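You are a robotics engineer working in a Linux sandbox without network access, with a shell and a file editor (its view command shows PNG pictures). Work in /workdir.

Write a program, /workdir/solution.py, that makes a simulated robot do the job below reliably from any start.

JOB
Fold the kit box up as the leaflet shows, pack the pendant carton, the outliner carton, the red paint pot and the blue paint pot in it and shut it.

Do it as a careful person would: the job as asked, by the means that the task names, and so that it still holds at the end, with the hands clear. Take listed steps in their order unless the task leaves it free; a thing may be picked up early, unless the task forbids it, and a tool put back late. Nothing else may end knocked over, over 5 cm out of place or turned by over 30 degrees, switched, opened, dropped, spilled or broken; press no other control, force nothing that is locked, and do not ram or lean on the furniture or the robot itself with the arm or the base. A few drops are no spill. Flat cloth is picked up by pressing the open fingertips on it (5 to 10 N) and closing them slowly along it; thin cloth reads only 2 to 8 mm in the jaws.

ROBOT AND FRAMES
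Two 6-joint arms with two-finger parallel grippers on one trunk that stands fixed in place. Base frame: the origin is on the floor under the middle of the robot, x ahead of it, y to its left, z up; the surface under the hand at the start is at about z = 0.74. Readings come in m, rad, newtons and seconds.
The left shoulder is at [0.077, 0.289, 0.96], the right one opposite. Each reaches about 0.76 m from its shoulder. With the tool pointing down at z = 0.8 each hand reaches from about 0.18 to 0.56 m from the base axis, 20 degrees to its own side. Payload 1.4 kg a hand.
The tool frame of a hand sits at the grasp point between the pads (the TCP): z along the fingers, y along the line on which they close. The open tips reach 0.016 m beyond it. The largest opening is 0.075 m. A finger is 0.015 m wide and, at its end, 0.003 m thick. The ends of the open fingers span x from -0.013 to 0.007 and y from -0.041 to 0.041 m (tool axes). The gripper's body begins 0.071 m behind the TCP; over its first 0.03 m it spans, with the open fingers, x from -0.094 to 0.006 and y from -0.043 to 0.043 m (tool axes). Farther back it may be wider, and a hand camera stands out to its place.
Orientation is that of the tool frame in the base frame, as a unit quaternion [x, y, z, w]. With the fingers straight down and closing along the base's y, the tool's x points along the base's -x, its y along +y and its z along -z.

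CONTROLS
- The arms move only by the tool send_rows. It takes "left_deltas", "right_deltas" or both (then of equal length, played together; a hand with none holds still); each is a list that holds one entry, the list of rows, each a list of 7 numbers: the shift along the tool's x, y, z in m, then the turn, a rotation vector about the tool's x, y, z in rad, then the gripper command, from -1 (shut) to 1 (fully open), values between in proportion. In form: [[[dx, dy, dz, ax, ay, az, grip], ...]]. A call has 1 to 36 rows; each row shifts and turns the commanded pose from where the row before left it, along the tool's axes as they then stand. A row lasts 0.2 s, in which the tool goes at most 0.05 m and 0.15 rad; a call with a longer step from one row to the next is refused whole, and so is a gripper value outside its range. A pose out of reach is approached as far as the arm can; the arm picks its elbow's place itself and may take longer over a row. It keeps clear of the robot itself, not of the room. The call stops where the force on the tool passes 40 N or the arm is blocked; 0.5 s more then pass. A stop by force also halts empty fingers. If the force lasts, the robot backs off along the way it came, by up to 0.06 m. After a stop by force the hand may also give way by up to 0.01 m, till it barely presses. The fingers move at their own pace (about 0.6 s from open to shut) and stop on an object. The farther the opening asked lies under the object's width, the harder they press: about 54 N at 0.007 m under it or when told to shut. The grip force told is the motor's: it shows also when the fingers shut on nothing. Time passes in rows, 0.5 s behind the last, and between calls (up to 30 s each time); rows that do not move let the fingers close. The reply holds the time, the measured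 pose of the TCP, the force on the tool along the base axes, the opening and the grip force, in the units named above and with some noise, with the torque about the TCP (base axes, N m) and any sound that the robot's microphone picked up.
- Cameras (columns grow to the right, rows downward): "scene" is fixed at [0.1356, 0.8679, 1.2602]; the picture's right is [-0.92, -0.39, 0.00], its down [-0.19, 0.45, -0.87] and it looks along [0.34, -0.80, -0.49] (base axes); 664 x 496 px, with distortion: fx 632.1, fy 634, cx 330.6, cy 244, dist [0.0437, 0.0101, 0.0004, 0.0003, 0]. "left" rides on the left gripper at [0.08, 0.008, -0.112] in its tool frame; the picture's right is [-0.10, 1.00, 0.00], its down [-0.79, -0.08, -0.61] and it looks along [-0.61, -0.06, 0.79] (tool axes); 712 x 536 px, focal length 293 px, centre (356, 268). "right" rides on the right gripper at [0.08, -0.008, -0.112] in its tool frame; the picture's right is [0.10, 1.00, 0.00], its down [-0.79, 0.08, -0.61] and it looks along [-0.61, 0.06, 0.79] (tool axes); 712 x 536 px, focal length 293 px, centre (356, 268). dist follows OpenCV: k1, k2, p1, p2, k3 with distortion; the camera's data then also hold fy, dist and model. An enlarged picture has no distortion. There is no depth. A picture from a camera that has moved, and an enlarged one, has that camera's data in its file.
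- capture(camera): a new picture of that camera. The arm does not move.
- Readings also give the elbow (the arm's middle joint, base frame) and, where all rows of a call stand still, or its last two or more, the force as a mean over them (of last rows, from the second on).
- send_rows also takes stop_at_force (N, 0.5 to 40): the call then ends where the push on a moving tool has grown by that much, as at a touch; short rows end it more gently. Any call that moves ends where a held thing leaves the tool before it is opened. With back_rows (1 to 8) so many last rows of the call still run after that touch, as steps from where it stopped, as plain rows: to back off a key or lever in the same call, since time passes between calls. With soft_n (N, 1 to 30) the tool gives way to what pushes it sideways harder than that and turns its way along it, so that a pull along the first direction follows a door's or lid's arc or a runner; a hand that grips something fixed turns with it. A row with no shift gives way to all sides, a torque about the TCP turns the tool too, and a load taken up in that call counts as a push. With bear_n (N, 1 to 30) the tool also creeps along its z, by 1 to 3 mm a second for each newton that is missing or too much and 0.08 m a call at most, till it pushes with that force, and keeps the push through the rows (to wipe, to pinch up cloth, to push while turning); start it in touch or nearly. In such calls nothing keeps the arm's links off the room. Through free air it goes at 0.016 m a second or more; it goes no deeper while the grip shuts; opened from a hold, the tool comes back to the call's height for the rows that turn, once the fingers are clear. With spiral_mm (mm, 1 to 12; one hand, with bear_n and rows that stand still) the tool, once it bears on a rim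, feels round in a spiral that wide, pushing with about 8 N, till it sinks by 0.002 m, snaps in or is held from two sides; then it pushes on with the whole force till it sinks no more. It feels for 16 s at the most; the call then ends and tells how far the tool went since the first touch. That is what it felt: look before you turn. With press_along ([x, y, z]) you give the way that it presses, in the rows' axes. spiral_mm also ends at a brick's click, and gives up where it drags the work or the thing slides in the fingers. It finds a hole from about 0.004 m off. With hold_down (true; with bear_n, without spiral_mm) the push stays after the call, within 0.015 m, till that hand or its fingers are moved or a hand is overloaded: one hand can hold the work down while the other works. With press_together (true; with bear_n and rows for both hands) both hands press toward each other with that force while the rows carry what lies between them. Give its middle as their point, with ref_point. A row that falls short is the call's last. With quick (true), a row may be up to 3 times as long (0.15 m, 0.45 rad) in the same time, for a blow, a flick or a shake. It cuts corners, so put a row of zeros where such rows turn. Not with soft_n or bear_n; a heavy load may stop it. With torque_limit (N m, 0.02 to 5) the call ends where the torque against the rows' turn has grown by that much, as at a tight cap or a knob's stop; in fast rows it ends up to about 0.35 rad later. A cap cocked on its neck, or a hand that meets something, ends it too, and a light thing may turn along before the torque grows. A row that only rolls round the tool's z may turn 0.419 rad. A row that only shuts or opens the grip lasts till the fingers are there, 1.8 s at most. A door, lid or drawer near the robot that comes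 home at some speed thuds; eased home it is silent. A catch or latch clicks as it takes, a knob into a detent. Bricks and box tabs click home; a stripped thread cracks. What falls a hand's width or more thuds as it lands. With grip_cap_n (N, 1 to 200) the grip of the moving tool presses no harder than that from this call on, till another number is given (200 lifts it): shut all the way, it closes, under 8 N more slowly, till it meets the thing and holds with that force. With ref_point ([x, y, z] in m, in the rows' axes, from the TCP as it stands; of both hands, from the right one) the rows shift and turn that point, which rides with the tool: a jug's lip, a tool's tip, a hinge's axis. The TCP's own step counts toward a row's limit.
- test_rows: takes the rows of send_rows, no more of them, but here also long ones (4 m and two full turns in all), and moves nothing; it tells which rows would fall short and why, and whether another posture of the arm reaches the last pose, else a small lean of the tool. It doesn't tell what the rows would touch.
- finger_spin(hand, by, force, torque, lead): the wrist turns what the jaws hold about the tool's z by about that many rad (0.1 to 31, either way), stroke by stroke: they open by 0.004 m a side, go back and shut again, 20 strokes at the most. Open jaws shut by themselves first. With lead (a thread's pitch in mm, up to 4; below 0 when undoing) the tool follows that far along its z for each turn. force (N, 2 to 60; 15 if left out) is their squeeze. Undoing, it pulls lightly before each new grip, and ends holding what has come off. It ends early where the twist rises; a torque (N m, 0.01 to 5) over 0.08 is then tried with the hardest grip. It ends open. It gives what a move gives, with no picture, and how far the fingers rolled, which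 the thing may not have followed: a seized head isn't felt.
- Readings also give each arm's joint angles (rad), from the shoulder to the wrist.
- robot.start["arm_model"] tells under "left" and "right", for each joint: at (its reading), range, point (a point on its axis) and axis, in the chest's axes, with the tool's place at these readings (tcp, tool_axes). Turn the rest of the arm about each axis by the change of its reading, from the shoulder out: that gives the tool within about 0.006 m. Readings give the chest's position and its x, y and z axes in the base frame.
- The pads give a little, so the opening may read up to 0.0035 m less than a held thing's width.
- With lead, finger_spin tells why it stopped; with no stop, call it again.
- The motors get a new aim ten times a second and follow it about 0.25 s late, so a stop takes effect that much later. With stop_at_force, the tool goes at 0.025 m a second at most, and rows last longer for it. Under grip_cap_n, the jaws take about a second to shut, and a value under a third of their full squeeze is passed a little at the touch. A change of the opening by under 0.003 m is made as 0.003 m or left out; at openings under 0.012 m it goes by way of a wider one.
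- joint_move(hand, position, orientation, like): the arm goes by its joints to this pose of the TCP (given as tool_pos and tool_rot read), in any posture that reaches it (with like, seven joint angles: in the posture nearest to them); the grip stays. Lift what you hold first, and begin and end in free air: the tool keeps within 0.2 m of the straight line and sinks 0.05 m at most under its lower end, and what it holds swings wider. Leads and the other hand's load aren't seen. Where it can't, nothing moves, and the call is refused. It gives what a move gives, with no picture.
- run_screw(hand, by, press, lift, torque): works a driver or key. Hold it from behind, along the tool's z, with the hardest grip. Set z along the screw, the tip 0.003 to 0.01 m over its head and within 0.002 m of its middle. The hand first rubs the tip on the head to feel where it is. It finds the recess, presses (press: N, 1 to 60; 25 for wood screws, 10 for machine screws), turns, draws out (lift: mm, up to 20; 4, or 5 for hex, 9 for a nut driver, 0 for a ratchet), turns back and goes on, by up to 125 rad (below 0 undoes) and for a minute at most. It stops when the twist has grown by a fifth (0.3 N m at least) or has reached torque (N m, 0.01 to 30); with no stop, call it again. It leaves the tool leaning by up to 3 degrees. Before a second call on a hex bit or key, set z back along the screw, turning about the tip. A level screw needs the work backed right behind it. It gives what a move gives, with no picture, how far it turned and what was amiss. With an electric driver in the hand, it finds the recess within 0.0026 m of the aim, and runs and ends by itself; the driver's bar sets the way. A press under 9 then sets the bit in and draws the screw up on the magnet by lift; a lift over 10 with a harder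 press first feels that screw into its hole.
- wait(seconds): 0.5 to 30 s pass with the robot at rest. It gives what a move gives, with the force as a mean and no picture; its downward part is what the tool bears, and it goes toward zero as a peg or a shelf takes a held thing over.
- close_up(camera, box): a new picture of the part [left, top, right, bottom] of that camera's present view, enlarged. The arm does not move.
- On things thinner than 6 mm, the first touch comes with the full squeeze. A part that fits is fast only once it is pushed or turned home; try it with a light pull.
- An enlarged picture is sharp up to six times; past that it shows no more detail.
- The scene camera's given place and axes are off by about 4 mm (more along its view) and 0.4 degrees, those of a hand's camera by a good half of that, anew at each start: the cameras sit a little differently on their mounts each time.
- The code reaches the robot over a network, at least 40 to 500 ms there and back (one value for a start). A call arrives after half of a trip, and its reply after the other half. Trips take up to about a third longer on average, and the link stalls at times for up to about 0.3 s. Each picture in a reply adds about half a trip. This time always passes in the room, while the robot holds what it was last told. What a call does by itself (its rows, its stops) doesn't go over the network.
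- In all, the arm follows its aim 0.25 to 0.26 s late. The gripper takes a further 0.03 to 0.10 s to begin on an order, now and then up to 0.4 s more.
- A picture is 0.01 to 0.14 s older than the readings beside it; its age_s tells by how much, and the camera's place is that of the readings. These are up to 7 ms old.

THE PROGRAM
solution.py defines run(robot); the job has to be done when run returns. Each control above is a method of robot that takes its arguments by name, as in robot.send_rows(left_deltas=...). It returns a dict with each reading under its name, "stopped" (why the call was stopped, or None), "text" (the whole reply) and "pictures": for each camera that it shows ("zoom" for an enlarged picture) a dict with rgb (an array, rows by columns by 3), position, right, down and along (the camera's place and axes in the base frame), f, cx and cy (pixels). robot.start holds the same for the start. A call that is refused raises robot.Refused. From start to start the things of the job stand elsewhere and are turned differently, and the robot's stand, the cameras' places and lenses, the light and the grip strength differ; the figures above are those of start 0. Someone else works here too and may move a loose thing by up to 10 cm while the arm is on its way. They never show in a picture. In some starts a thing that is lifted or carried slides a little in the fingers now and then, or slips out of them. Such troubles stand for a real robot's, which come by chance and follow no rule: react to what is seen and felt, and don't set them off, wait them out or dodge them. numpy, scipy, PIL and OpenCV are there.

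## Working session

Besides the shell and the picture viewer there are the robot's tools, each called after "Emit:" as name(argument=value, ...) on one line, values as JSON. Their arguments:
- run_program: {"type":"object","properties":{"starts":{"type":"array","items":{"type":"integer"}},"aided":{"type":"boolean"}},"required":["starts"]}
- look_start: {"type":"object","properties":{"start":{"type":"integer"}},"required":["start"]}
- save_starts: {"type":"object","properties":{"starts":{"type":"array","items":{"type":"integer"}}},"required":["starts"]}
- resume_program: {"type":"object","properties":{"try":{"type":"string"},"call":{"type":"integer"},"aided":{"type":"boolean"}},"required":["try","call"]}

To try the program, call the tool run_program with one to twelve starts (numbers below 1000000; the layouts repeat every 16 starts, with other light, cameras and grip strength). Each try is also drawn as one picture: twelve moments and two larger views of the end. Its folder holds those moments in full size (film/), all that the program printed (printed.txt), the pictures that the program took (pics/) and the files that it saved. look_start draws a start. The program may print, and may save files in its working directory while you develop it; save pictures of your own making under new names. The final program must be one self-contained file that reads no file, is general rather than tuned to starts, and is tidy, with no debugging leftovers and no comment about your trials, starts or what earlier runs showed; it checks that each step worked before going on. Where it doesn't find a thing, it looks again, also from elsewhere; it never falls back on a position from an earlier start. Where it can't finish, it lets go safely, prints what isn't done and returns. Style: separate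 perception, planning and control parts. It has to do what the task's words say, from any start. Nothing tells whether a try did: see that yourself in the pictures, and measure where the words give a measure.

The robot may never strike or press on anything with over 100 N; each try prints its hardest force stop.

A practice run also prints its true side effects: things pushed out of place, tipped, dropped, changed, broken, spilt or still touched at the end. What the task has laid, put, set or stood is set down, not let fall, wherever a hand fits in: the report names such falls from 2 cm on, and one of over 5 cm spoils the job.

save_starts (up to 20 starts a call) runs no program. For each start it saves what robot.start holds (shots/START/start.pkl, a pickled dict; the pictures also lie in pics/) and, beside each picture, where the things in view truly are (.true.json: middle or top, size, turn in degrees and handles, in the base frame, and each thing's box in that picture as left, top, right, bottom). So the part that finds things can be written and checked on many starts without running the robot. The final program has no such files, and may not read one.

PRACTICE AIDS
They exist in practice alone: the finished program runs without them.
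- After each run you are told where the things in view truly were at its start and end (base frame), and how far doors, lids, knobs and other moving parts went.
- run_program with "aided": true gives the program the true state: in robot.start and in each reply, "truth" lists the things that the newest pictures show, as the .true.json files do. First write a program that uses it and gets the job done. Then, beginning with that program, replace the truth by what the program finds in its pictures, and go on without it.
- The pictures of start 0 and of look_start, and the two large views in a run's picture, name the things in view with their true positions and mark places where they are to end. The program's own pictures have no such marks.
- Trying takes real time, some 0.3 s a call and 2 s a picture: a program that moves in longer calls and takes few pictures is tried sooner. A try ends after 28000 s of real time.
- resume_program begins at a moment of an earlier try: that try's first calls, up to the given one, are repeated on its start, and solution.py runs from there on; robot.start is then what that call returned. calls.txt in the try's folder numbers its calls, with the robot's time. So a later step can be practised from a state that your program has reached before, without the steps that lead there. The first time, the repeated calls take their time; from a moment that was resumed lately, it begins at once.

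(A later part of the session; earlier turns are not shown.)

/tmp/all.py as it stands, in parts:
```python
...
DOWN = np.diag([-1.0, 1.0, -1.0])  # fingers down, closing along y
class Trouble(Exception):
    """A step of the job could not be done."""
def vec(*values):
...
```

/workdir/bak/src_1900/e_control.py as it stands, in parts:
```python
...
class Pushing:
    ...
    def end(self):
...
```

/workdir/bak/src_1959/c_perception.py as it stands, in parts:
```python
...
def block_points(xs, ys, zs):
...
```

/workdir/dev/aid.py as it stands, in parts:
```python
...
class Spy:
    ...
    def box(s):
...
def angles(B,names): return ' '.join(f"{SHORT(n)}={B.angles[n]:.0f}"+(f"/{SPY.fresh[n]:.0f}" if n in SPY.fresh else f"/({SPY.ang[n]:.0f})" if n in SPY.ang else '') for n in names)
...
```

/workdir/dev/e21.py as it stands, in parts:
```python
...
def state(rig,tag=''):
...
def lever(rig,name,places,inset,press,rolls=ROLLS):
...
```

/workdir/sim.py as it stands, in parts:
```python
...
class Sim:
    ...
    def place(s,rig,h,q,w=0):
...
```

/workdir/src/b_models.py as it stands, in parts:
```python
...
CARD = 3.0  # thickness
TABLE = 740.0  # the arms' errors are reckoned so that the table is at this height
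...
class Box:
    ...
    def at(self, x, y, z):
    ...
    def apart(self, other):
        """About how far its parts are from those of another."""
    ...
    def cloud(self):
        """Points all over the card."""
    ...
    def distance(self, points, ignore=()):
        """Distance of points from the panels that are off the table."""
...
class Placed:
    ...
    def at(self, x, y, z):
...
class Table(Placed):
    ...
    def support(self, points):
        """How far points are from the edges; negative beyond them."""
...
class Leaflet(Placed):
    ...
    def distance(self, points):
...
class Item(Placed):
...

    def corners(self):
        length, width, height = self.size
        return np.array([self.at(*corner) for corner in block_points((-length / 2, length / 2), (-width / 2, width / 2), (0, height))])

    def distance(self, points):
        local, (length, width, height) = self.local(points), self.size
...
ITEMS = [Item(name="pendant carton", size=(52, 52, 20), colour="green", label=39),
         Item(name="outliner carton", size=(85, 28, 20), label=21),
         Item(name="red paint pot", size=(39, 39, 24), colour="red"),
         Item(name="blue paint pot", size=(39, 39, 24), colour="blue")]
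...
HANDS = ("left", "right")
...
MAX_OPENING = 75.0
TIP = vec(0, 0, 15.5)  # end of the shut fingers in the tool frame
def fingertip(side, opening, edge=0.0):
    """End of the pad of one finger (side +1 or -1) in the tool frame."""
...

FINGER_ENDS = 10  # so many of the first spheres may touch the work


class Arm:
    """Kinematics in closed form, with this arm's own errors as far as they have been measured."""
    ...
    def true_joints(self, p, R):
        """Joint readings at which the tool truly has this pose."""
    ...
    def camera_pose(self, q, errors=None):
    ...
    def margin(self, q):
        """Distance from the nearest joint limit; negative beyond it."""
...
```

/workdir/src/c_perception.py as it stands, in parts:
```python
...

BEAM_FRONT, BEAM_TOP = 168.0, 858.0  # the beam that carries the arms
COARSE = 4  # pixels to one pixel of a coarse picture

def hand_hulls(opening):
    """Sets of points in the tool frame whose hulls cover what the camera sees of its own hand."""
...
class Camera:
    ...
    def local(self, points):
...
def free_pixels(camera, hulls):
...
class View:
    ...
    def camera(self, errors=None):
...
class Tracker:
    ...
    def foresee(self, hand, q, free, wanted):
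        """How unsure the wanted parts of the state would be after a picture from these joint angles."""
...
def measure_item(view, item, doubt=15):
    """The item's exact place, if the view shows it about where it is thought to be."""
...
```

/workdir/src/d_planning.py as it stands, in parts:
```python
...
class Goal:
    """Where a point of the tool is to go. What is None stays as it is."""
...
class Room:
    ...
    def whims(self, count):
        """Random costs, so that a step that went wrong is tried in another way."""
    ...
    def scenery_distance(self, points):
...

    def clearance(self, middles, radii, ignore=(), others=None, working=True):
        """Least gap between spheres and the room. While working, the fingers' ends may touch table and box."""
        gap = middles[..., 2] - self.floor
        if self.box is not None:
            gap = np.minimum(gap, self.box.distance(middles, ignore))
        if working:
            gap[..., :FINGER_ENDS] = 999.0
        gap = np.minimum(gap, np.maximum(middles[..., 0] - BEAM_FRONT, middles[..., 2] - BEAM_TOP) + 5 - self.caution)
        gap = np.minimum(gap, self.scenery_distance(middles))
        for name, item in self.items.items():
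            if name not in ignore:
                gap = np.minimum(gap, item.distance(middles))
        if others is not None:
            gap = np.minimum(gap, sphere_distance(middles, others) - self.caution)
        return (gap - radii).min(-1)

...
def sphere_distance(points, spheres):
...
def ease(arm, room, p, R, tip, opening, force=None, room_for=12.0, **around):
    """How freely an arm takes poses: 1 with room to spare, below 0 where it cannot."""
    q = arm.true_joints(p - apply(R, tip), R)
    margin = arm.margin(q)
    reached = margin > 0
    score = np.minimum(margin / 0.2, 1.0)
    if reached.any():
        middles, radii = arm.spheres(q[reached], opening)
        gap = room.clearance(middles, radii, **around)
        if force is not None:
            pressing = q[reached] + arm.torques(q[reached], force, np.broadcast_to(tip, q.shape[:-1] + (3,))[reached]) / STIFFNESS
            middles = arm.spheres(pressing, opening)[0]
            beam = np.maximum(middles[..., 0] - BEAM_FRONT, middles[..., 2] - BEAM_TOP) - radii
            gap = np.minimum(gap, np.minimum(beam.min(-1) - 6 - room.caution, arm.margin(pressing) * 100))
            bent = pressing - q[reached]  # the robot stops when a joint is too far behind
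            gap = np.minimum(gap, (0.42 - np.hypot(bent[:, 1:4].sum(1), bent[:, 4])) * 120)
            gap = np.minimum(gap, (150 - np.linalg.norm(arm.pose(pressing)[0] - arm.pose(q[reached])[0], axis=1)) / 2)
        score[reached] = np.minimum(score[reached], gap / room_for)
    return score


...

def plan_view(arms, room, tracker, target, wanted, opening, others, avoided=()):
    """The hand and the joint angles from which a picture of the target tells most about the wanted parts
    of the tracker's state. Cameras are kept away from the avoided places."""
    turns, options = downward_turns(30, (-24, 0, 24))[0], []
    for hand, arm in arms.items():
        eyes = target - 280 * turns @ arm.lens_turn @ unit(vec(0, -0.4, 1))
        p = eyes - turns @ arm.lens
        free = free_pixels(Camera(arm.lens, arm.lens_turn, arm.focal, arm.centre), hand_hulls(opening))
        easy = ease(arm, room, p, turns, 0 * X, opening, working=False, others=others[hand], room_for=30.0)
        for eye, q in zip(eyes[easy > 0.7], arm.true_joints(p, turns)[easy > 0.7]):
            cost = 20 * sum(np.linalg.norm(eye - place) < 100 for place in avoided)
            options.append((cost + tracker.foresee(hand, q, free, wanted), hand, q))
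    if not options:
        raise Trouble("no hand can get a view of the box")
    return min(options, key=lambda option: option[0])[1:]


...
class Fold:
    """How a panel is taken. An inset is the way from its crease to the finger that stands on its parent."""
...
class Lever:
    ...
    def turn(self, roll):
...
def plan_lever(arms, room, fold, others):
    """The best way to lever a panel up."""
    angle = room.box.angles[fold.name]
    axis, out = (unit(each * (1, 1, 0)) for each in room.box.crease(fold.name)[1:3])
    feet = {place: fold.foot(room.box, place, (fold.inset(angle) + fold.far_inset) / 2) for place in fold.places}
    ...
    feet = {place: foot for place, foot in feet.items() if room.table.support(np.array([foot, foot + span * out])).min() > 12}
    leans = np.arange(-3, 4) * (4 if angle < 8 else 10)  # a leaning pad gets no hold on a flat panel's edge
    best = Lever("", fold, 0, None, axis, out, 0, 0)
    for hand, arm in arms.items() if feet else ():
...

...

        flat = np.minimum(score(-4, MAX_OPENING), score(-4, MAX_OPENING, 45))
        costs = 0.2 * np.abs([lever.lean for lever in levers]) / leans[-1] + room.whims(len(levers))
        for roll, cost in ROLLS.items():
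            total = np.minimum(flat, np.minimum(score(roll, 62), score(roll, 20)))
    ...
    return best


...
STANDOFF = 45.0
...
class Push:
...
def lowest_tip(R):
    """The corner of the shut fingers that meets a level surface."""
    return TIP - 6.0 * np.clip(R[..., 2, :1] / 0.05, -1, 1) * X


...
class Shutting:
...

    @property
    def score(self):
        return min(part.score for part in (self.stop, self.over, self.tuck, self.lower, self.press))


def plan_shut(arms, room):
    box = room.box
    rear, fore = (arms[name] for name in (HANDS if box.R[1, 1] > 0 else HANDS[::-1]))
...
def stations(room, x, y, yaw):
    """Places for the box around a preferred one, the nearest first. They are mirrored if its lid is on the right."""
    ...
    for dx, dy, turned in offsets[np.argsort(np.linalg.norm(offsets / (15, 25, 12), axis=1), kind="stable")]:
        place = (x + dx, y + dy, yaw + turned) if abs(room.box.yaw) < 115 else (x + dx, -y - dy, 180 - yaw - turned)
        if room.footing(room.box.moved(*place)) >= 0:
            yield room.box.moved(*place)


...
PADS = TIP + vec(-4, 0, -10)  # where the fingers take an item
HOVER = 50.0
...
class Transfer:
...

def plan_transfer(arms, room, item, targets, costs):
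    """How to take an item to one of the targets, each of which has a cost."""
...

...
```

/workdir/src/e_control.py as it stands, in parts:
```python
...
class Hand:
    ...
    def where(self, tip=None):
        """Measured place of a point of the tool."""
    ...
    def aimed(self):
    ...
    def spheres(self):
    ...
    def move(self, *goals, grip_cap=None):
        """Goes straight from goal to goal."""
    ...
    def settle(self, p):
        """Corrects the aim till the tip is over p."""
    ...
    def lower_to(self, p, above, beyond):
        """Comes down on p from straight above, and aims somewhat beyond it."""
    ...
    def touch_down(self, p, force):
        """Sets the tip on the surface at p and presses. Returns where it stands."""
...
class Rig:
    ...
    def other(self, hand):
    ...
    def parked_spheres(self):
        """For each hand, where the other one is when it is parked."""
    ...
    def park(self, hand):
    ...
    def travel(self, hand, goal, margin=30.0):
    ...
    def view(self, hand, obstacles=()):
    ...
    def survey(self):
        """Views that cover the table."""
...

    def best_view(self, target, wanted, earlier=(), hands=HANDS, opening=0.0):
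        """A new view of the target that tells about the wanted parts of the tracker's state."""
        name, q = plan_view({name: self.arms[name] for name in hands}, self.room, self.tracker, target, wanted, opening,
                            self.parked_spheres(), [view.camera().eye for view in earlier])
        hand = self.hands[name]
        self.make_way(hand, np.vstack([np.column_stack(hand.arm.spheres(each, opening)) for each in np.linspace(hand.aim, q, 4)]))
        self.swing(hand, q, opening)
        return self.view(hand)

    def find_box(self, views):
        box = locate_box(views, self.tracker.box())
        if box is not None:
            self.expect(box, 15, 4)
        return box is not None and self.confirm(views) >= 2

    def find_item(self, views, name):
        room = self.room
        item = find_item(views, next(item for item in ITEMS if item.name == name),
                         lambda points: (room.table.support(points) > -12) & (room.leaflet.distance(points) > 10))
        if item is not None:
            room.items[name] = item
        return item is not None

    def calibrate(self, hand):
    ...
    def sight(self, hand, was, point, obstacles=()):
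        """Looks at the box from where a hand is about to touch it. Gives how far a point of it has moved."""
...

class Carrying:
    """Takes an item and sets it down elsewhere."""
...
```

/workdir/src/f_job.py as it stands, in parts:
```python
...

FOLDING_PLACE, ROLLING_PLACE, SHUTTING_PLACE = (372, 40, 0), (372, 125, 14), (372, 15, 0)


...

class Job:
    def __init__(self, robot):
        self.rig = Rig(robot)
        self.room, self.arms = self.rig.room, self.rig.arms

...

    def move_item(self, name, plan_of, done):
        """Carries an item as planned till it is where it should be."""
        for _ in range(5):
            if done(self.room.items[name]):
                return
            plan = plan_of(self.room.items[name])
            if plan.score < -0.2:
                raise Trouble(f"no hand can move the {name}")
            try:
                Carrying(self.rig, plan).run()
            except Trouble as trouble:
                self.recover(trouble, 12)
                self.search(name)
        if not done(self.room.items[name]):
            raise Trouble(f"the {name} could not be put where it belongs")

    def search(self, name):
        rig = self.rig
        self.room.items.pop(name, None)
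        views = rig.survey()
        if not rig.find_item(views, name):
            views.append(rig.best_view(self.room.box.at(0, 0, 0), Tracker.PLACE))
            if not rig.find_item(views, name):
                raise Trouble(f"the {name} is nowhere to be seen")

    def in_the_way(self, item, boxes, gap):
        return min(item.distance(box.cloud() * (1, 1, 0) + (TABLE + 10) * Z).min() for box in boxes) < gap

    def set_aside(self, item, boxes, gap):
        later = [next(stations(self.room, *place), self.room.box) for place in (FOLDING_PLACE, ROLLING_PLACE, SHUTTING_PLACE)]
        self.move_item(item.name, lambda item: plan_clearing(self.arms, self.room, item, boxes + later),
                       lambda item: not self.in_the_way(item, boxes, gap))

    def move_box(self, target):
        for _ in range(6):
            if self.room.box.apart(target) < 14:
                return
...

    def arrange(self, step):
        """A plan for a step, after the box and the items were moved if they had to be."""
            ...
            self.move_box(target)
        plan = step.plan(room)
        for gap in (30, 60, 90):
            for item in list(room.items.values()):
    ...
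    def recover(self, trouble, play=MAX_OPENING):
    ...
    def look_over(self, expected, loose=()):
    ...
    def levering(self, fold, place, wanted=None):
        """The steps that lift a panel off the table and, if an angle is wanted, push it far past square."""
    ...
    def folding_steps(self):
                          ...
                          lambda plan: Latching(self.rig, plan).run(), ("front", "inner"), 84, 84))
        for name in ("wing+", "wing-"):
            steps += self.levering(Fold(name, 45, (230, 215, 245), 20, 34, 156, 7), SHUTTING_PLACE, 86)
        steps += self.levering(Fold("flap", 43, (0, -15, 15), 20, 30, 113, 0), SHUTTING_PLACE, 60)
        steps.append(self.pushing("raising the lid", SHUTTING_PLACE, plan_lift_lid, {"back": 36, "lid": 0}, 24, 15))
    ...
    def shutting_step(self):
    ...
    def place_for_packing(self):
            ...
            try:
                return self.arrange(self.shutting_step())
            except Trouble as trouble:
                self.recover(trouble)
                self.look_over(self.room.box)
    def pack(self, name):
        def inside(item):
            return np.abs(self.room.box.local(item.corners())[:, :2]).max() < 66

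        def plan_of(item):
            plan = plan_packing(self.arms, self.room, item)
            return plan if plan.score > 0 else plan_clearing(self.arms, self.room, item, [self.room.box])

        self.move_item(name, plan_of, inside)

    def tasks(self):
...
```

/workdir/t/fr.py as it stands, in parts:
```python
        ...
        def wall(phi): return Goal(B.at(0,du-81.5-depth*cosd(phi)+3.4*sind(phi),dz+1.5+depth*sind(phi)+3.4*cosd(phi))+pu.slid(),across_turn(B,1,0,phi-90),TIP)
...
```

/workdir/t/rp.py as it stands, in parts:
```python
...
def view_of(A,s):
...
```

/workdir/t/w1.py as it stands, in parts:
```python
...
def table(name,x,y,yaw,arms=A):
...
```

View /tmp/m.png

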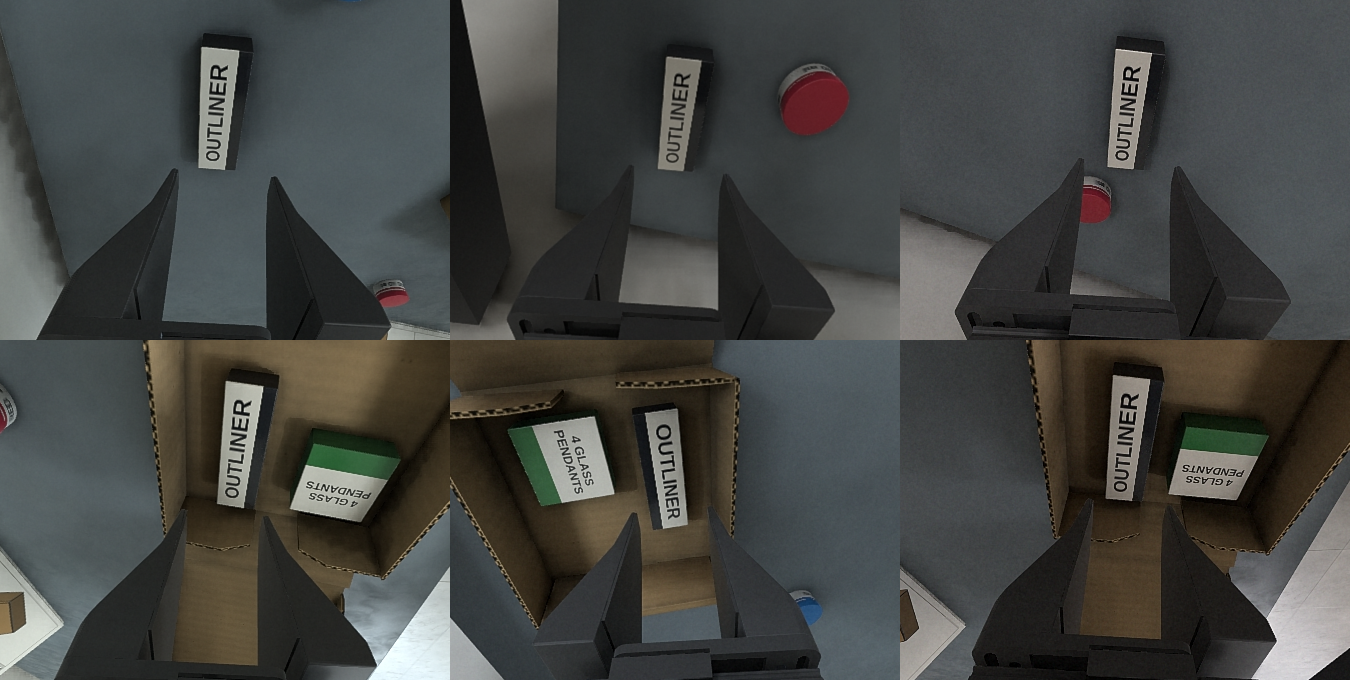

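```bash
cd /workdir; python3 - <<'E'
import re
def sub(f,a,b,n=1):
    s=open(f).read();assert s.count(a)>=1,(f,a);assert n!=1 or s.count(a)==1,(f,a,s.count(a));open(f,'w').write(s.replace(a,b))
B,C,D,E,F=('src/'+n for n in('b_models.py','c_perception.py','d_planning.py','e_control.py','f_job.py'))
# ---- models
sub(B,'''    def corners(self):
        length, width, height = self.size
        return np.array([self.at(*corner) for corner in block_points((-length / 2, length / 2), (-width / 2, width / 2), (0, height))])

''','''    def rim(self, z=10.0):
        """Points round it."""
        around = turn(Z, np.arange(0, 360, 7.5)) @ X
        if self.label:
            around /= np.abs(around).max(1, keepdims=True)
        return self.origin + (around * self.size / 2 + z * Z) @ turn(Z, self.yaw).T

''')
sub(C,'''BEAM_FRONT, BEAM_TOP = 168.0, 858.0  # the beam that carries the arms
''','')
sub(B,'''FINGER_ENDS = 10  # so many of the first spheres may touch the work
''','''FINGER_ENDS = 10  # so many of the first spheres may touch the work
BEAM_FRONT, BEAM_TOP = 168.0, 858.0  # the beam that carries the arms
POST_RADIUS, POST_TOP = 70.0, 1020.0  # the post that an arm stands on
''')
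# ---- planning
sub(D,'''    def clearance(self, middles''','''    def body_distance(self, points):
        x, y, z = np.moveaxis(points, -1, 0)
        posts = np.maximum(np.hypot(x - Arm.MOUNT[0], np.abs(y) + Arm.MOUNT[1]) - POST_RADIUS, z - POST_TOP)
        return np.minimum(np.maximum(x - BEAM_FRONT, z - BEAM_TOP), posts) - self.caution

    def clearance(self, middles''')
sub(D,'''        gap = np.minimum(gap, np.maximum(middles[..., 0] - BEAM_FRONT, middles[..., 2] - BEAM_TOP) + 5 - self.caution)
        gap = np.minimum(gap, self.scenery_distance(middles))
''','''        gap = np.minimum(gap, np.minimum(self.body_distance(middles) + 5, self.scenery_distance(middles)))
''')
sub(D,'''            middles = arm.spheres(pressing, opening)[0]
            beam = np.maximum(middles[..., 0] - BEAM_FRONT, middles[..., 2] - BEAM_TOP) - radii
            gap = np.minimum(gap, np.minimum(beam.min(-1) - 6 - room.caution, arm.margin(pressing) * 100))
''','''            body = room.body_distance(arm.spheres(pressing, opening)[0]) - radii
            gap = np.minimum(gap, np.minimum(body.min(-1) - 6, arm.margin(pressing) * 100))
''')
sub(D,'''def plan_view(arms, room, tracker, target, wanted, opening, others, avoided=()):
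    """The hand and the joint angles from which a picture of the target tells most about the wanted parts
    of the tracker's state. Cameras are kept away from the avoided places."""
''','''def plan_view(arms, room, target, opening, others, cost):
    """The hand and the joint angles for a picture of the target. Their cost is a function of both."""
''')
sub(D,'''        free = free_pixels(Camera(arm.lens, arm.lens_turn, arm.focal, arm.centre), hand_hulls(opening))
        easy = ease(arm, room, p, turns, 0 * X, opening, working=False, others=others[hand], room_for=30.0)
        for eye, q in zip(eyes[easy > 0.7], arm.true_joints(p, turns)[easy > 0.7]):
            cost = 20 * sum(np.linalg.norm(eye - place) < 100 for place in avoided)
            options.append((cost + tracker.foresee(hand, q, free, wanted), hand, q))
    if not options:
        raise Trouble("no hand can get a view of the box")
    return min(options, key=lambda option: option[0])[1:]
''','''        easy = ease(arm, room, p, turns, 0 * X, opening, working=False, others=others[hand], room_for=30.0)
        options += [(hand, q) for q in arm.true_joints(p, turns)[easy > 0.7]]
    if not options:
        raise Trouble("no hand can get a view")
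    return min(options, key=lambda option: cost(*option))
''')
sub(D,'''    leans = np.arange(-3, 4) * (4 if angle < 8 else 10)  # a leaning pad gets no hold on a flat panel's edge
''','''    leans = np.arange(-3, 4) * (4 if angle < 8 else 10)
''')
sub(D,'''        costs = 0.2 * np.abs([lever.lean for lever in levers]) / leans[-1] + room.whims(len(levers))
''','''        nose = np.array([lever.side * lever.lean for lever in levers])  # a pad holds a flat edge best nose down
        costs = (0.6 * (nose < 0) + np.abs(nose - 8) / 150 if angle < 8 else np.abs(nose) / 150) + room.whims(len(levers))
''')
sub(D,'''    return TIP - 6.0 * np.clip(R[..., 2, :1] / 0.05, -1, 1) * X
''','''    return TIP - np.clip(R[..., 2, :] / 0.05, -1, 1) * (6, 0, 0)
''')
s=open(D).read();i=s.index('def plan_transfer(')
s=s[:i]+'''def plan_transfer(arms, room, others, item, targets, costs):
    """How to take an item to one of the targets, each of which has a cost."""
    yaws = range(0, 360, 30 if not item.label else 90 if item.size[0] == item.size[1] else 180)
    ways = block_points(yaws, (0, 12, 24, 34, 42, -12, -24, -34), (0, 8, -8))
    grasps = turn(Z, ways[:, 0]) @ DOWN @ turn(X, ways[:, 2]) @ turn(Y, -ways[:, 1])
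    corners = np.array([fingertip(side, item.size[1], edge) - PADS for side in (1, -1) for edge in (6, -7)])
    heights = 4 - (grasps[:, 2] @ corners.T).min(1)
    awkward = 0.005 * np.abs(ways[:, 1] - 5) + 0.04 * np.abs(ways[:, 2]) + room.whims(len(ways))
    room, best = replace(room, floor=TABLE - 10), Transfer()

    def rate(arm, place, play, chosen):
        p, R = place.origin + heights[chosen, None] * Z, turn(Z, place.yaw) @ grasps[chosen]
        return np.minimum(*(ease(arm, room, p + above * Z, R, PADS, min(item.size[1] + play, MAX_OPENING), working=False,
                                 ignore=[item.name], others=others[arm.name] + (0, 0, 0, 20), room_for=9.0)
                            for above in (0, HOVER + 25)))

    for hand, arm in arms.items():
        taking = rate(arm, item, 16, slice(None))
        chosen = np.argsort(awkward - taking)[:min(40, (taking > 0.1).sum())]
        for target, cost in zip(targets, costs) if len(chosen) else ():
            if 1 - cost > best.score:
                scores = np.minimum(taking[chosen], rate(arm, target, 8, chosen))
                scores = np.where(scores > 0.1, scores + 0.5, scores - 9) - awkward[chosen] - cost
                if scores.max() > best.score:
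                    i = chosen[scores.argmax()]
                    best = Transfer(hand, item, target, grasps[i], heights[i], item.size[1], scores.max())
    return best


def level_distance(points, cloud):
    return sphere_distance(points * (1, 1, 0), np.column_stack([cloud[:, :2], np.zeros((len(cloud), 2))]))


def free_spots(room, item, boxes):
    """Places on the table for an item, clear of the box at all of some places. Gives their costs, too, the least first."""
    spots = block_points(np.arange(230, 660, 20), np.arange(-500, 560, 20), (TABLE,))
    gaps = [(room.table.support(spots) - 35) * 2, room.scenery_distance(spots) - 60,
            level_distance(spots, np.vstack([box.cloud()[::3] for box in boxes])) - item.size[0] / 2 - 30]
    gaps += [other.distance(spots) - item.size[0] / 2 - 12 for other in room.items.values() if other.name != item.name]
    gap = np.min(gaps, 0)
    reach = np.linalg.norm(np.abs(spots[:, :2]) - (380, 300), axis=1)
    costs = (np.linalg.norm(spots - item.origin, axis=1) + 2 * reach - 8 * np.minimum(gap, 30)) / 2000
    order = [i for i in np.argsort(costs) if gap[i] > 0]
    return spots[order], costs[order] - costs[order].min(initial=9.0)


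def plan_clearing(arms, room, others, item, boxes):
    """How to set an item aside."""
    spots, costs = free_spots(room, item, boxes)
    for batch in (slice(8), slice(8, 80, 6), slice(80, None, 20)):
        options = [(replace(item, origin=spot, yaw=item.yaw + turned), cost + abs(turned) / 1000)
                   for spot, cost in zip(spots[batch], costs[batch]) for turned in (0, 45, -45, 90, -90)]
        plan = plan_transfer(arms, room, others, item, *zip(*options)) if options else Transfer()
        if plan.score > 0:
            break
    return plan


PULL = 9.0


def plan_pull(arms, room, others, item):
    """For an item that the jaws cannot take where it is: the shut fingers press on its top and draw it away."""
    ways = block_points(range(0, 360, 30), (0, 20, 35, 50, 62), range(0, 360, 30))
    turns = turn(turn(Z, ways[:, 0]) @ X, ways[:, 1]) @ turn(Z, ways[:, 2]) @ DOWN
    bare = replace(room, items={name: other for name, other in room.items.items() if name != item.name})
    top, best = item.at(0, 0, item.size[2]), Push("", [], None, -np.inf)
    near = [spot for spot in free_spots(room, item, [room.box])[0] if 40 < np.linalg.norm(spot - item.origin) < 95]
    for spot in near[:6]:
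        rims = np.linspace(0, spot - item.origin, 6)[1:, None] + item.rim()
        if bare.clearance(rims, 0.0, working=False).min() < 1:
            continue
        for hand, arm in arms.items():
            points = top + STANDOFF * Z, top, top + spot - item.origin
            scores = np.min([ease(arm, bare, p, turns, lowest_tip(turns), 0, -PULL * Z, others=others[hand]) for p in points], 0)
            scores = np.where(scores > 0.1, scores + 0.5, scores - 9) - 0.006 * ways[:, 1] - room.whims(len(ways))
            if scores.max() > best.score:
                R = turns[scores.argmax()]
                best = Push(hand, [Goal(p, R, lowest_tip(R), 0.0) for p in points], None, scores.max())
        if best.score > 0:
            break
    return best


SLOTS = {"pendant carton": (-30, 34, 0), "outliner carton": (35, 27, 90),
         "red paint pot": (-42, -22, 0), "blue paint pot": (3, -38, 0)}


def leeway(box, item):
    """How far an item is from where the wings and the flap will come down, and from the back wall."""
    rim = box.local(item.rim())[:, :2]
    return np.minimum(rim - (-67, -66), (67, 79) - rim).min()


def plan_packing(arms, room, others, item):
    """An item goes to its slot, or a little beside it if that leaves more room to its neighbours."""
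    def slotted(item, aside=0 * X):
        x, y, yaw = SLOTS[item.name]
        return replace(item, origin=room.box.at(*(vec(x, y, CARD) + aside)), yaw=room.box.yaw + yaw)

    def spacing(aside):
        target = slotted(item, aside)
        gaps = [other.distance(target.rim()).min() for other in neighbours]
        return min(*gaps, leeway(room.box, target) + 3, 9) - 0.2 * np.linalg.norm(aside)

    neighbours = [other if other.origin[2] > TABLE else slotted(other) for other in room.items.values() if other.name != item.name]
    target = slotted(item, max(block_points(*[range(-10, 11, 2)] * 2, (0,)), key=spacing))
    step = 30 if not item.label else 90 if item.size[0] == item.size[1] else 180
    targets = [replace(target, yaw=target.yaw + turned) for turned in range(0, 360, step)]
    return plan_transfer(arms, room, others, item, targets, [0.0] * len(targets))
'''
open(D,'w').write(s)
sub(D,'''    return TIP - np.clip(R[..., 2, :] / 0.05, -1, 1) * (6, 0, 0)
''','''    return TIP - 6.0 * np.clip(R[..., 2, :1] / 0.05, -1, 1) * X
''')
# ---- control
sub(E,'''    def best_view(self, target, wanted, earlier=(), hands=HANDS, opening=0.0):
        """A new view of the target that tells about the wanted parts of the tracker's state."""
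        name, q = plan_view({name: self.arms[name] for name in hands}, self.room, self.tracker, target, wanted, opening,
                            self.parked_spheres(), [view.camera().eye for view in earlier])
        hand = self.hands[name]
''','''    def view_of(self, target, cost, hands=HANDS, opening=0.0):
        name, q = plan_view({name: self.arms[name] for name in hands}, self.room, target, opening, self.parked_spheres(), cost)
        hand = self.hands[name]
''')
sub(E,'''    def find_box(self, views):''','''    def best_view(self, target, wanted, earlier=(), hands=HANDS, opening=0.0):
        """A view from a new place that tells about the wanted parts of the tracker's state."""
        def cost(name, q):
            eye = self.arms[name].camera_pose(q)[0]
            return (20 * sum(np.linalg.norm(eye - view.camera().eye) < 100 for view in earlier)
                    + self.tracker.foresee(name, q, free[name], wanted))

        free = {name: free_pixels(Camera(arm.lens, arm.lens_turn, arm.focal, arm.centre), hand_hulls(opening))
                for name, arm in self.arms.items()}
        return self.view_of(target, cost, hands, opening)

    def view_from_above(self, target):
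        return self.view_of(target, lambda name, q: np.linalg.norm((self.arms[name].camera_pose(q)[0] - target)[:2]))

    def find_box(self, views):''')
sub(E,'''    def find_item(self, views, name):
        room = self.room
        item = find_item(views, next(item for item in ITEMS if item.name == name),
                         lambda points: (room.table.support(points) > -12) & (room.leaflet.distance(points) > 10))
        if item is not None:
            room.items[name] = item
        return item is not None
''','''    def find_item(self, views, name, wrong=()):
        """Where the views show an item, apart from the other items and from the wrong places."""
        def possible(points):
            taken = [other.distance(points + 10 * Z) < 5 for other in (*room.items.values(), *wrong)]
            return (room.table.support(points) > -12) & (room.leaflet.distance(points) > 10) & ~np.any(taken, 0)

        room = self.room
        room.items.pop(name, None)
        item = find_item(views, next(item for item in ITEMS if item.name == name), possible)
        if item is not None:
            room.items[name] = replace(item, origin=item.origin + CARD * Z * (np.abs(room.box.local(item.origin)).max() < 75))
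        return item is not None

    def check_item(self, view, item, doubt=15):
        measured = measure_item(view, item, doubt)
        if measured is None:
            raise Trouble(f"the {item.name} is not where it should be")
        self.room.items[item.name] = measured
        return measured
''')
s=open(E).read();i=s.index('class Carrying:')
s=s[:i]+'''def pull_item(rig, plan, item):
    hand, (over, top, end) = rig.hands[plan.hand], plan.path
    shift = rig.check_item(rig.view_from_above(item.origin), item).origin - item.origin
    rig.park(rig.other(hand))
    rig.travel(hand, replace(over, p=over.p + shift))
    foot = hand.touch_down(top.p + shift, PULL)
    hand.move(Goal(foot + end.p - top.p, force=-PULL * Z, speed=5), Goal(force=-PULL * Z))
    item = rig.room.items[item.name] = replace(item, origin=item.origin + shift + (hand.where() - foot) * (1, 1, 0))
    hand.move(Goal(hand.where() + STANDOFF * Z, speed=8))
    rig.check_item(rig.view_from_above(item.origin), item, 25)


class Carrying:
    """Takes an item and sets it down elsewhere."""

    SQUEEZE = 16.0

    def __init__(self, rig, plan):
        self.rig, self.plan, self.hand = rig, plan, rig.hands[plan.hand]
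        self.above = HOVER + 25 * (plan.target.origin[2] > TABLE or plan.item.origin[2] > TABLE)

    @property
    def holding(self):
        return abs(self.hand.opening - self.plan.width) < 7 and self.hand.grip == 0

    def check_hold(self):
        if not self.holding:
            raise Trouble(f"the {self.plan.item.name} is not in the jaws")

    def take(self):
        """Gives the item as it stood."""
        rig, plan, hand = self.rig, self.plan, self.hand
        rig.park(rig.other(hand))
        rig.travel(hand, plan.goal(plan.item, self.above, 16))
        item = rig.check_item(rig.view(hand), plan.item)
        hand.move(plan.goal(item, 35))
        hand.lower_to(plan.goal(item).p, 25, 0)
        hand.move(Goal(grip=0), *[Goal()] * 4, grip_cap=self.SQUEEZE)
        self.check_hold()
        del rig.room.items[item.name]
        return item

    def bring(self, target):
        """Gives the target as it is seen from over it."""
        rig, plan, hand = self.rig, self.plan, self.hand
        self.check_hold()
        rig.travel(hand, replace(plan.goal(target, self.above), grip=0.0), 45.0)
        self.check_hold()
        if target.origin[2] == TABLE:
            return target
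        held = replace(target, origin=hand.where() - plan.height * Z)
        shift = rig.sight(hand, rig.room.box, target.origin, [np.vstack([held.rim(0), held.rim(held.size[2])])])
        return replace(target, origin=target.origin + shift)

    def set_down(self, target):
        hand, goal = self.hand, self.plan.goal(target)
        hand.move(replace(goal, p=goal.p + self.above * Z))
        hand.settle(goal.p)
        hand.lower_to(goal.p, 30, 5)
        self.check_hold()
        hand.move(Goal(grip=self.plan.width + 8), Goal(), Goal())
        hand.move(Goal(hand.aimed()[0] + (self.above + 5) * Z, speed=10))
        self.rig.check_item(self.rig.view(hand), target)

    def run(self):
        source = self.take()
        try:
            self.hand.move(self.plan.goal(source, self.above))
            self.set_down(self.bring(self.plan.target))
        except Trouble:
            if self.holding:
                self.hand.move(Goal(vec(*self.hand.where()[:2], self.plan.goal(source, self.above).p[2]), speed=10))
                self.set_down(self.bring(source))
            raise
'''
open(E,'w').write(s)
# ---- job
s=open(F).read();i=s.index('    def move_item(');j=s.index('    def in_the_way(')
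s=s[:i]+'''    def move_item(self, name, plan_of, done):
        """Carries an item as planned till it is where it should be. One that cannot be taken is drawn away first."""
        rig, room, step_attempt = self.rig, self.room, self.room.attempt
        for room.attempt in range(8):
            item = room.items[name]
            if done(item):
                room.attempt = step_attempt
                return
            carry = plan_of(item)
            pull = None if carry.score > 0 else plan_pull(self.arms, room, rig.parked_spheres(), item)
            try:
                if pull is None:
                    Carrying(rig, carry).run()
                elif pull.score > 0:
                    pull_item(rig, pull, item)
                else:
                    raise Trouble(f"no hand can get at the {name}")
            except Trouble as trouble:
                self.recover(trouble, 12)
                self.look_over(room.box)
                self.search(name)
        raise Trouble(f"the {name} could not be put where it belongs")

    def search(self, name):
        """Looks for an item all over the table and in the box, and then closely at what seems to be it."""
        rig, wrong = self.rig, []
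        views = rig.survey() + [rig.view_from_above(self.room.box.origin)]
        while len(wrong) < 3 and rig.find_item(views, name, wrong):
            wrong.append(self.room.items[name])
            with suppress(Trouble):
                return rig.check_item(rig.view_from_above(wrong[-1].origin), wrong[-1])
        raise Trouble(f"the {name} is nowhere to be seen")

'''+s[j:]
i=s.index('    def arrange(');j=s.index('        plan = step.plan(room)\n        for gap in')
s=s[:i]+'''    def better_station(self, step, enough):
        """A place at which the box would lie better for a step, unless its plan has enough of a score already."""
        room = self.room
        bare = replace(room, items={name: item for name, item in room.items.items() if item.origin[2] > TABLE})
        best, target = step.plan(bare).score, None
        if best < enough and max(room.box.angles["side+"], room.box.angles["side-"]) > 50:
            for station in itertools.islice(stations(room, *step.place), 40):
                score = step.plan(replace(bare, box=station)).score if station.apart(room.box) > self.NEAR else -np.inf
                if score > best + 0.05:
                    best, target = score, station
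                if best >= step.good + 0.05:
                    break
        return target

    def arrange(self, step):
        """A plan for a step, after the box and the items were moved if they had to be."""
        room = self.room
        for enough in (step.good, step.good - 0.2, 0.1):
            target = self.better_station(step, enough)
            if target is None:
                break
            self.move_box(target)
'''+s[j:]
open(F,'w').write(s)
sub(F,'''class Job:
''','''class Job:
    NEAR = 14.0  # the box is not moved by less

''')
sub(F,"apart(target) < 14:","apart(target) < self.NEAR:")
sub(F,'''        self.move_item(item.name, lambda item: plan_clearing(self.arms, self.room, item, boxes + later),
                       lambda item: not self.in_the_way(item, boxes, gap))
''','''        self.move_item(item.name, partial(self.clearing, boxes + later), lambda item: not self.in_the_way(item, boxes, gap))
''')
sub(F,'''    def set_aside(self''','''    def clearing(self, boxes, item):
        return plan_clearing(self.arms, self.room, self.rig.parked_spheres(), item, boxes)

    def set_aside(self''')
sub(F,'''FOLDING_PLACE, ROLLING_PLACE, SHUTTING_PLACE = (372, 40, 0), (372, 125, 14), (372, 15, 0)
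''','''FOLDING_PLACE, ROLLING_PLACE, SHUTTING_PLACE = (372, 40, 0), (372, 125, 14), (372, 15, 0)  # x, y and yaw of the box
FAR_WING_PLACE, NEAR_WING_PLACE = (395, 0, 22), (388, 25, -9)
''')
sub(F,'''        for name in ("wing+", "wing-"):
            steps += self.levering(Fold(name, 45, (230, 215, 245), 20, 34, 156, 7), SHUTTING_PLACE, 86)
''','''        for name, place in zip(("wing-", "wing+") if self.room.box.lid_right else ("wing+", "wing-"), (FAR_WING_PLACE, NEAR_WING_PLACE)):
            steps += self.levering(Fold(name, 45, (230, 215, 245), 20, 34, 156, 7), place, 86)
''')
sub(B,'''    @property
    def latched(self):''','''    @property
    def lid_right(self):
        """Whether it is worked on with the lid to the robot's right."""
        return abs(self.yaw) > 115

    @property
    def latched(self):''')
sub(D,'''        place = (x + dx, y + dy, yaw + turned) if abs(room.box.yaw) < 115 else (x + dx, -y - dy, 180 - yaw - turned)
''','''        place = (x + dx, -y - dy, 180 - yaw - turned) if room.box.lid_right else (x + dx, y + dy, yaw + turned)
''')
sub(F,'''            try:
                return self.arrange(self.shutting_step())
''','''            try:
                self.move_box(next(stations(self.room, *SHUTTING_PLACE), self.room.box))
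                return self.arrange(self.shutting_step())
''')
sub(F,'''        def inside(item):
            return np.abs(self.room.box.local(item.corners())[:, :2]).max() < 66

        def plan_of(item):
            plan = plan_packing(self.arms, self.room, item)
            return plan if plan.score > 0 else plan_clearing(self.arms, self.room, item, [self.room.box])

        self.move_item(name, plan_of, inside)
''','''        def plan_of(item):
            plan = plan_packing(self.arms, self.room, self.rig.parked_spheres(), item)
            return plan if plan.score > 0 else self.clearing([self.room.box], item)

        self.move_item(name, plan_of, lambda item: leeway(self.room.box, item) > -1)
''')
sub(F,'''for place in (FOLDING_PLACE, ROLLING_PLACE, SHUTTING_PLACE)]''','''for place in PLACES]''')
sub(F,'''FAR_WING_PLACE, NEAR_WING_PLACE = (395, 0, 22), (388, 25, -9)
''','''FAR_WING_PLACE, NEAR_WING_PLACE = (395, 0, 22), (388, 25, -9)
PLACES = FOLDING_PLACE, ROLLING_PLACE, FAR_WING_PLACE, NEAR_WING_PLACE, SHUTTING_PLACE
''')
E
grep -n "corners()" src/*.py dev/aid.py sim.py; cat sim.py | head -90; cat t/p9.py
```

```text
"own rough physics model of blank + two soft arms, same API as the robot"
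import sys,pickle,glob,os,time,numpy as np,mujoco,cv2
def load(*extra):
    G={'__name__':'sol'};src=''.join(open(f).read() for f in sorted(glob.glob('/workdir/src/[a-f]_*.py')))+open('/workdir/dev/aid.py').read()+''.join(open(f'/workdir/dev/{e}.py').read() for e in extra)
    exec(compile(src,'/tmp/all.py','exec'),G);open('/tmp/all.py','w').write(src);G['KEEP']=False;G['SIM']=True
    return G
LIM={'side':135,'inner':155,'top':155,'front':160,'back':160,'lid':160}
f3=lambda v:' '.join('%.6f'%x for x in np.ravel(v))
class Sim:
    Refused=RuntimeError
    def __init__(s,G,pose=(367,32,4),state={},mu=.35,muf=.7,mut=.35,seed=0,err=0.,lock=(),load=0.):
        s.G=G;s.start=pickle.load(open('/workdir/shots/9/start.pkl','rb'));P=G['PANELS'];s.names=[n for n in P if n!='base'];rng=np.random.default_rng(seed);s.lock=list(lock);s.latched=False
        meshes=[];s.polys={}
        def mesh(n,pts): meshes.append(f'<mesh name="{n}" vertex="{f3(np.array(pts)/1e3)}"/>');return n
        def panel(n):
            p=P[n];o=np.array(p.outline,float);pv=np.array(p.pivot,float)
            if n=='inner': o=o[o[:,1]>-192]
            rel=pv-(np.array(P[p.parent].pivot) if p.parent else 0);area=cv2.contourArea(o.astype(np.float32))*1e-6
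            g=f'<geom type="mesh" mesh="{mesh(n,[(*(v-pv),z) for v in o for z in(-1.5,1.5)])}" mass="{area*.5}" friction="{mu}" contype="1" conaffinity="7"/>'+''.join(panel(c) for c in P if P[c].parent==n)
            if not p.parent: return f'<body name="base" pos="{pose[0]/1e3} {pose[1]/1e3} .7415" euler="0 0 {np.radians(pose[2])}"><joint type="free" armature="1e-4"/>{g}</body>'
            return f'<body name="{n}" pos="{f3(rel/1e3)} 0"><joint name="{n}" axis="{f3(p.axis)} 0" range="-.3 {np.radians(LIM.get(n.rstrip("+-"),160))}" armature="1e-4" damping=".004" solreflimit=".004 1" solimplimit=".99 .999 .001"/>{g}</body>'
        box=panel('base');arms='';act='';eq=''
        for sd in(1,-1):
            cs=lambda h,b,t:[(x,sd*y,15.5-h) for x in(6,b) for y in(0,t)]
            mesh(f'f{sd}a',cs(0,-7,3)+cs(25,-28,6));mesh(f'f{sd}b',cs(25,-28,6)+cs(48,-52,14));mesh(f'f{sd}c',cs(48,-52,14)+cs(72,-88,23))
        for h in('left','right'):
            m=np.array([1,-1 if h=='left' else 1,1.]);t='';n=0
            for j,(pos,ax) in enumerate(zip([(60,-300,960),(20,0,0),(0,0,264),(-60,0,245),(0,0,74),(0,0,0)],[2,1,1,1,0,1])):
                kp=G['STIFFNESS'][j]/1e3;a=f3(np.eye(3)[ax]*m*m[1]);I='<inertial pos="0 0 0" mass=".2" diaginertia="1e-4 1e-4 1e-4"/>'
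                give=f'<joint axis="{a}" stiffness="83" damping="1" armature=".002"/>' if j in(3,4) else ''
                t+=f'<body pos="{f3(np.array(pos)*m/1e3)}" gravcomp="1">{I}<joint name="{h}{j}" axis="{a}" armature="{kp*1e-3}" damping="{kp*.08}" frictionloss="{kp*G["DEAD_BAND"][j]*rng.uniform(.8,1.2)}" solimpfriction=".99 .999 .001" solreffriction=".004 1"/>{give}'
                act+=f'<position joint="{h}{j}" kp="{kp}"/>'
            Rz=G['Arm'].ZERO_TURN;pt=(Rz@G['Arm'].TOOL)*m;Rz=Rz*np.outer(m,m);C=f'contype="2" conaffinity="{4|(16 if h=="left" else 8)}" priority="1" friction="{muf}" mass=".02"'.replace('contype="2"',f'contype="{2|(8 if h=="left" else 16)}"')
            t+=f'<body name="{h}" pos="{f3(pt/1e3)}" xyaxes="{f3(Rz[:,0])} {f3(Rz[:,1])}" gravcomp="1"><geom type="box" pos="-.044 0 -.086" size=".05 .043 .015" {C}/><geom type="cylinder" pos="-.044 0 -.14" size=".029 .05" {C}/><geom type="capsule" fromto="0 0 -.12 .08 0 -.118" size=".008" {C}/><geom type="sphere" pos=".086 0 -.114" size=".022" {C}/>'
            for sd in(1,-1): t+=f'<body gravcomp="1"><joint name="{h}f{sd}" type="slide" axis="0 {sd} 0" range="0 .0375" armature=".5" damping="60"/>'+''.join(f'<geom type="mesh" mesh="f{sd}{k}" {C}/>' for k in'abc')+'</body>'
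            arms+=t+'</body>'*7;eq+=f'<joint joint1="{h}f1" joint2="{h}f-1" solref=".004 1" solimp=".99 .999 .001"/>';act+=f'<position joint="{h}f1" kp="30000" forcerange="-108 108"/>'
        eq+='<connect name="latch" body1="inner" body2="base" anchor="0 -.0497 0" active="false" solref=".02 1"/>'
        s.m=M=mujoco.MjModel.from_xml_string(f'''<mujoco><compiler angle="radian"/><option timestep=".001" integrator="implicitfast" cone="elliptic" impratio="10"><flag multiccd="enable"/></option>
<default><geom solref=".004 1" solimp=".98 .995 .001"/></default><asset>{"".join(meshes)}</asset><worldbody><geom type="plane" size="2 2 1" pos="0 0 .74" contype="4" conaffinity="0" friction="{mut}" priority="1"/>{box}{arms}</worldbody><equality>{eq}</equality><actuator>{act}</actuator></mujoco>''')
        s.d=D=mujoco.MjData(M);J=lambda n:M.joint(n).id;s.j=np.array([J(n) for n in s.names]);s.qa=M.jnt_qposadr[s.j];s.da=M.jnt_dofadr[s.j]
        M.eq_data[-1,3:6]=(0,-.0747,.0033);M.dof_solimp[s.da,:2]=.99,.999;M.dof_solref[s.da,0]=.004
        s.L=np.array([{'side':156,'back ear':48,'front ear':48,'front':155,'top':147,'inner':147,'back':153,'lid':145,'flap':134,'wing':140}[n.rstrip('+-')] for n in s.names])/156*rng.uniform(1-err*.1,1+err*.1,len(s.names))
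        s.mx=np.array([float(state.get(n,(0,0))[0]) for n in s.names]);D.qpos[s.qa]=np.radians([state.get(n,(0,0))[1] for n in s.names])
        s.h={}
        for i,h in enumerate(('left','right')):
            a=G['Arm'](h,s.start);qa=M.jnt_qposadr[[J(f'{h}{j}') for j in range(6)]];off=rng.normal(0,1,6)*err*np.array([.004,.003,.003,.005,.005,.005])
            s.h[h]=dict(a=a,qa=qa,c=slice(7*i,7*i+6),g=7*i+6,fa=M.jnt_qposadr[[J(f'{h}f1'),J(f'{h}f-1')]],off=off,cmd=a.start_joints.copy(),grip=.075,cap=54)
            D.qpos[qa]=D.ctrl[7*i:7*i+6]=a.start_joints+off;D.qpos[s.h[h]['fa']]=D.ctrl[7*i+6]=.0375
        if state.get('inner',(0,0))[1]>=100 and state['top'][1]>=80: s.latched=True;D.eq_active[-1]=1
        M.body_mass[M.body('base').id]+=load
        s.ang=np.zeros(len(s.names));s.step(.3);s.start={**s.start,**s.reply(),'truth':s.truth()};s.film=[]
    def place(s,rig,h,q,w=0):
        "teleport"
        H=s.h[h];s.d.qpos[H['qa']]=s.d.ctrl[H['c']]=q+H['off'];H['cmd']=q.copy();s.d.qpos[H['fa']]=s.d.ctrl[H['g']]=w/2e3;H['grip']=w/1e3;x=rig.hands[h];x.aim=x.command=q.copy();x.grip=w;rig.link.reply=s.reply()
    def step(s,T,goal={}):
        M,D=s.m,s.d;n=int(round(T/.01));a={h:D.ctrl[s.h[h]['c']].copy() for h in goal}
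        for k in range(n):
            th=s.ang=np.degrees(D.qpos[s.qa]);mx=s.mx=np.maximum(s.mx,th);My=s.L*np.interp(mx,[14,40],[.19,.14]);top=np.maximum(mx,14);rest=np.maximum(.52*top-7,0)
            M.jnt_stiffness[s.j]=.89*My/np.radians(top-rest);M.qpos_spring[s.qa]=np.radians(rest);M.dof_frictionloss[s.da]=.11*My*np.interp(mx,[14,30],[.4,1])
            for h,H in s.h.items():
                if h in goal: D.ctrl[H['c']]=a[h]+(goal[h]+H['off']-a[h])*(k+1)/n
                D.ctrl[H['g']]+=np.clip(H['grip']/2-D.ctrl[H['g']],-6e-4,6e-4);M.actuator_forcerange[H['g']]=-2*H['cap'],108
            mujoco.mj_step(M,D,10)
            if not s.latched and s.gap()<LATCH: s.latched=True;D.eq_active[-1]=1
    def gap(s):
        b,i=s.d.body('base'),s.d.body('inner');return np.linalg.norm(b.xmat.reshape(3,3).T@(i.xpos+i.xmat.reshape(3,3)@(0,-.0497,0)-b.xpos)-(0,-.0747,.0033))*1e3
    def reply(s):
        r=dict(stopped=None,text='',time_s=s.d.time)
        for h,H in s.h.items():
            r[h+'_joint angles']=list(np.insert(s.d.qpos[H['qa']]-H['off'],2,0));r[h+'_opening']=s.d.qpos[H['fa']].sum();r[h+'_gripper_force']=max(-s.d.actuator_force[H['g']]/2,0)
        return r
    def send_rows(s,grip_cap_n=None,**kw):
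        rows={h:kw[h+'_deltas'][0] for h in s.h if h+'_deltas' in kw};was=s.latched
        for k in range(len(list(rows.values())[0])):
            goal={}
            for h in rows:
                H=s.h[h];r=np.array(rows[h][k]);p,R=H['a'].pose(H['cmd']);H['cmd']=goal[h]=H['a'].joints(p+R@r[:3]*1e3,R@s.G['exp_rot'](r[3:6]));H['grip']=(r[6]+1)*.0375
                if grip_cap_n: H['cap']=min(grip_cap_n,54)
            s.step(.2,goal)
        s.step(.4);return {**s.reply(),'heard':'click' if s.latched>was else ''}
    def wait(s,seconds):
        s.step(min(seconds,.5));full=(.6*s.ang+7*.876)/(.52+.48*.1236);s.mx=np.where((full>s.mx)&(s.ang>14),s.mx+(full-s.mx)*(1-np.exp(-(seconds+2)/6)),s.mx);return s.reply()
    def truth(s):
        b=s.d.body('base');R=b.xmat.reshape(3,3);inv={v:k for k,v in s.G['NAMES'].items()}
        return [dict(name='kit box',centre=list(b.xpos),yaw=np.degrees(np.arctan2(R[1,0],R[0,0])))]+[dict(name='kit box '+inv[n],now=a) for n,a in zip(s.names,s.ang)]
    def capture(s,camera,**k): return {**s.reply(),'truth':s.truth(),'pictures':{camera:dict(rgb=None)}}
    def close_up(s,**k):
        s.film.append(s.d.qpos.copy());return s.capture('zoom')
    def draw(s,frames,view=(70,25),at=(0,-60,40),scale=1.5,cols=4,size=(320,240)):
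        M,D=s.m,mujoco.MjData(s.m);ims=[];az,el=np.radians(view);d=np.array([np.cos(az)*np.cos(el),np.sin(az)*np.cos(el),np.sin(el)]);r=np.array([-np.sin(az),np.cos(az),0]);u=np.cross(d,r)
from s1 import *
import json,glob
T={'side+':89,'side-':89,'back ear+':90,'back ear-':90,'front ear+':88,'front ear-':88}
L=T|LATCHED|{'wing+':94,'wing-':94,'flap':68}
N=[i.name for i in ITEMS]
LAY={'B':tuple(SLOTS.values()),
'D':((-33,25,0),(0,-33,0),(26,8,0),(28,50,0)),
}
def things(s):
    T={}
    for f in glob.glob(f'/workdir/shots/{s}/pics/*.true.json'):
        d=json.load(open(f))
        for t in (d if isinstance(d,list) else d.get('things',d)): T[t['name']]=t
    return T
def f(c):
  k,s=c;G['SLOTS'].update(zip(N,LAY[k]));pl=(372,15,0) if s!=8 else(372,-15,180);R=room_of(box(*pl,L|{'back':35}));out=[];Th=things(s)
  for it in ITEMS:
    t=Th[it.name];it=replace(it,origin=vec(t['centre'][0]*1e3,t['centre'][1]*1e3,740),yaw=t['yaw'])
    if it.distance(R.box.cloud()*(1,1,0)+750*Z).min()>25: R.items[it.name]=it
  for n in N:
    if n not in R.items: out.append('  -  ');continue
    it=R.items[n];p=plan_packing(A,R,it);o='%s%.2f'%(p.hand[:1],p.score)
    if p.score<=0: o+='(c%.2f)'%plan_clearing(A,R,it,[R.box]).score
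    out.append(o)
    if p.target: R.items[it.name]=p.target
  return ' '.join(out)
for s in range(16):
    with Pool(2) as p: print(s,' | '.join(p.map(f,[(k,s) for k in LAY])))
```

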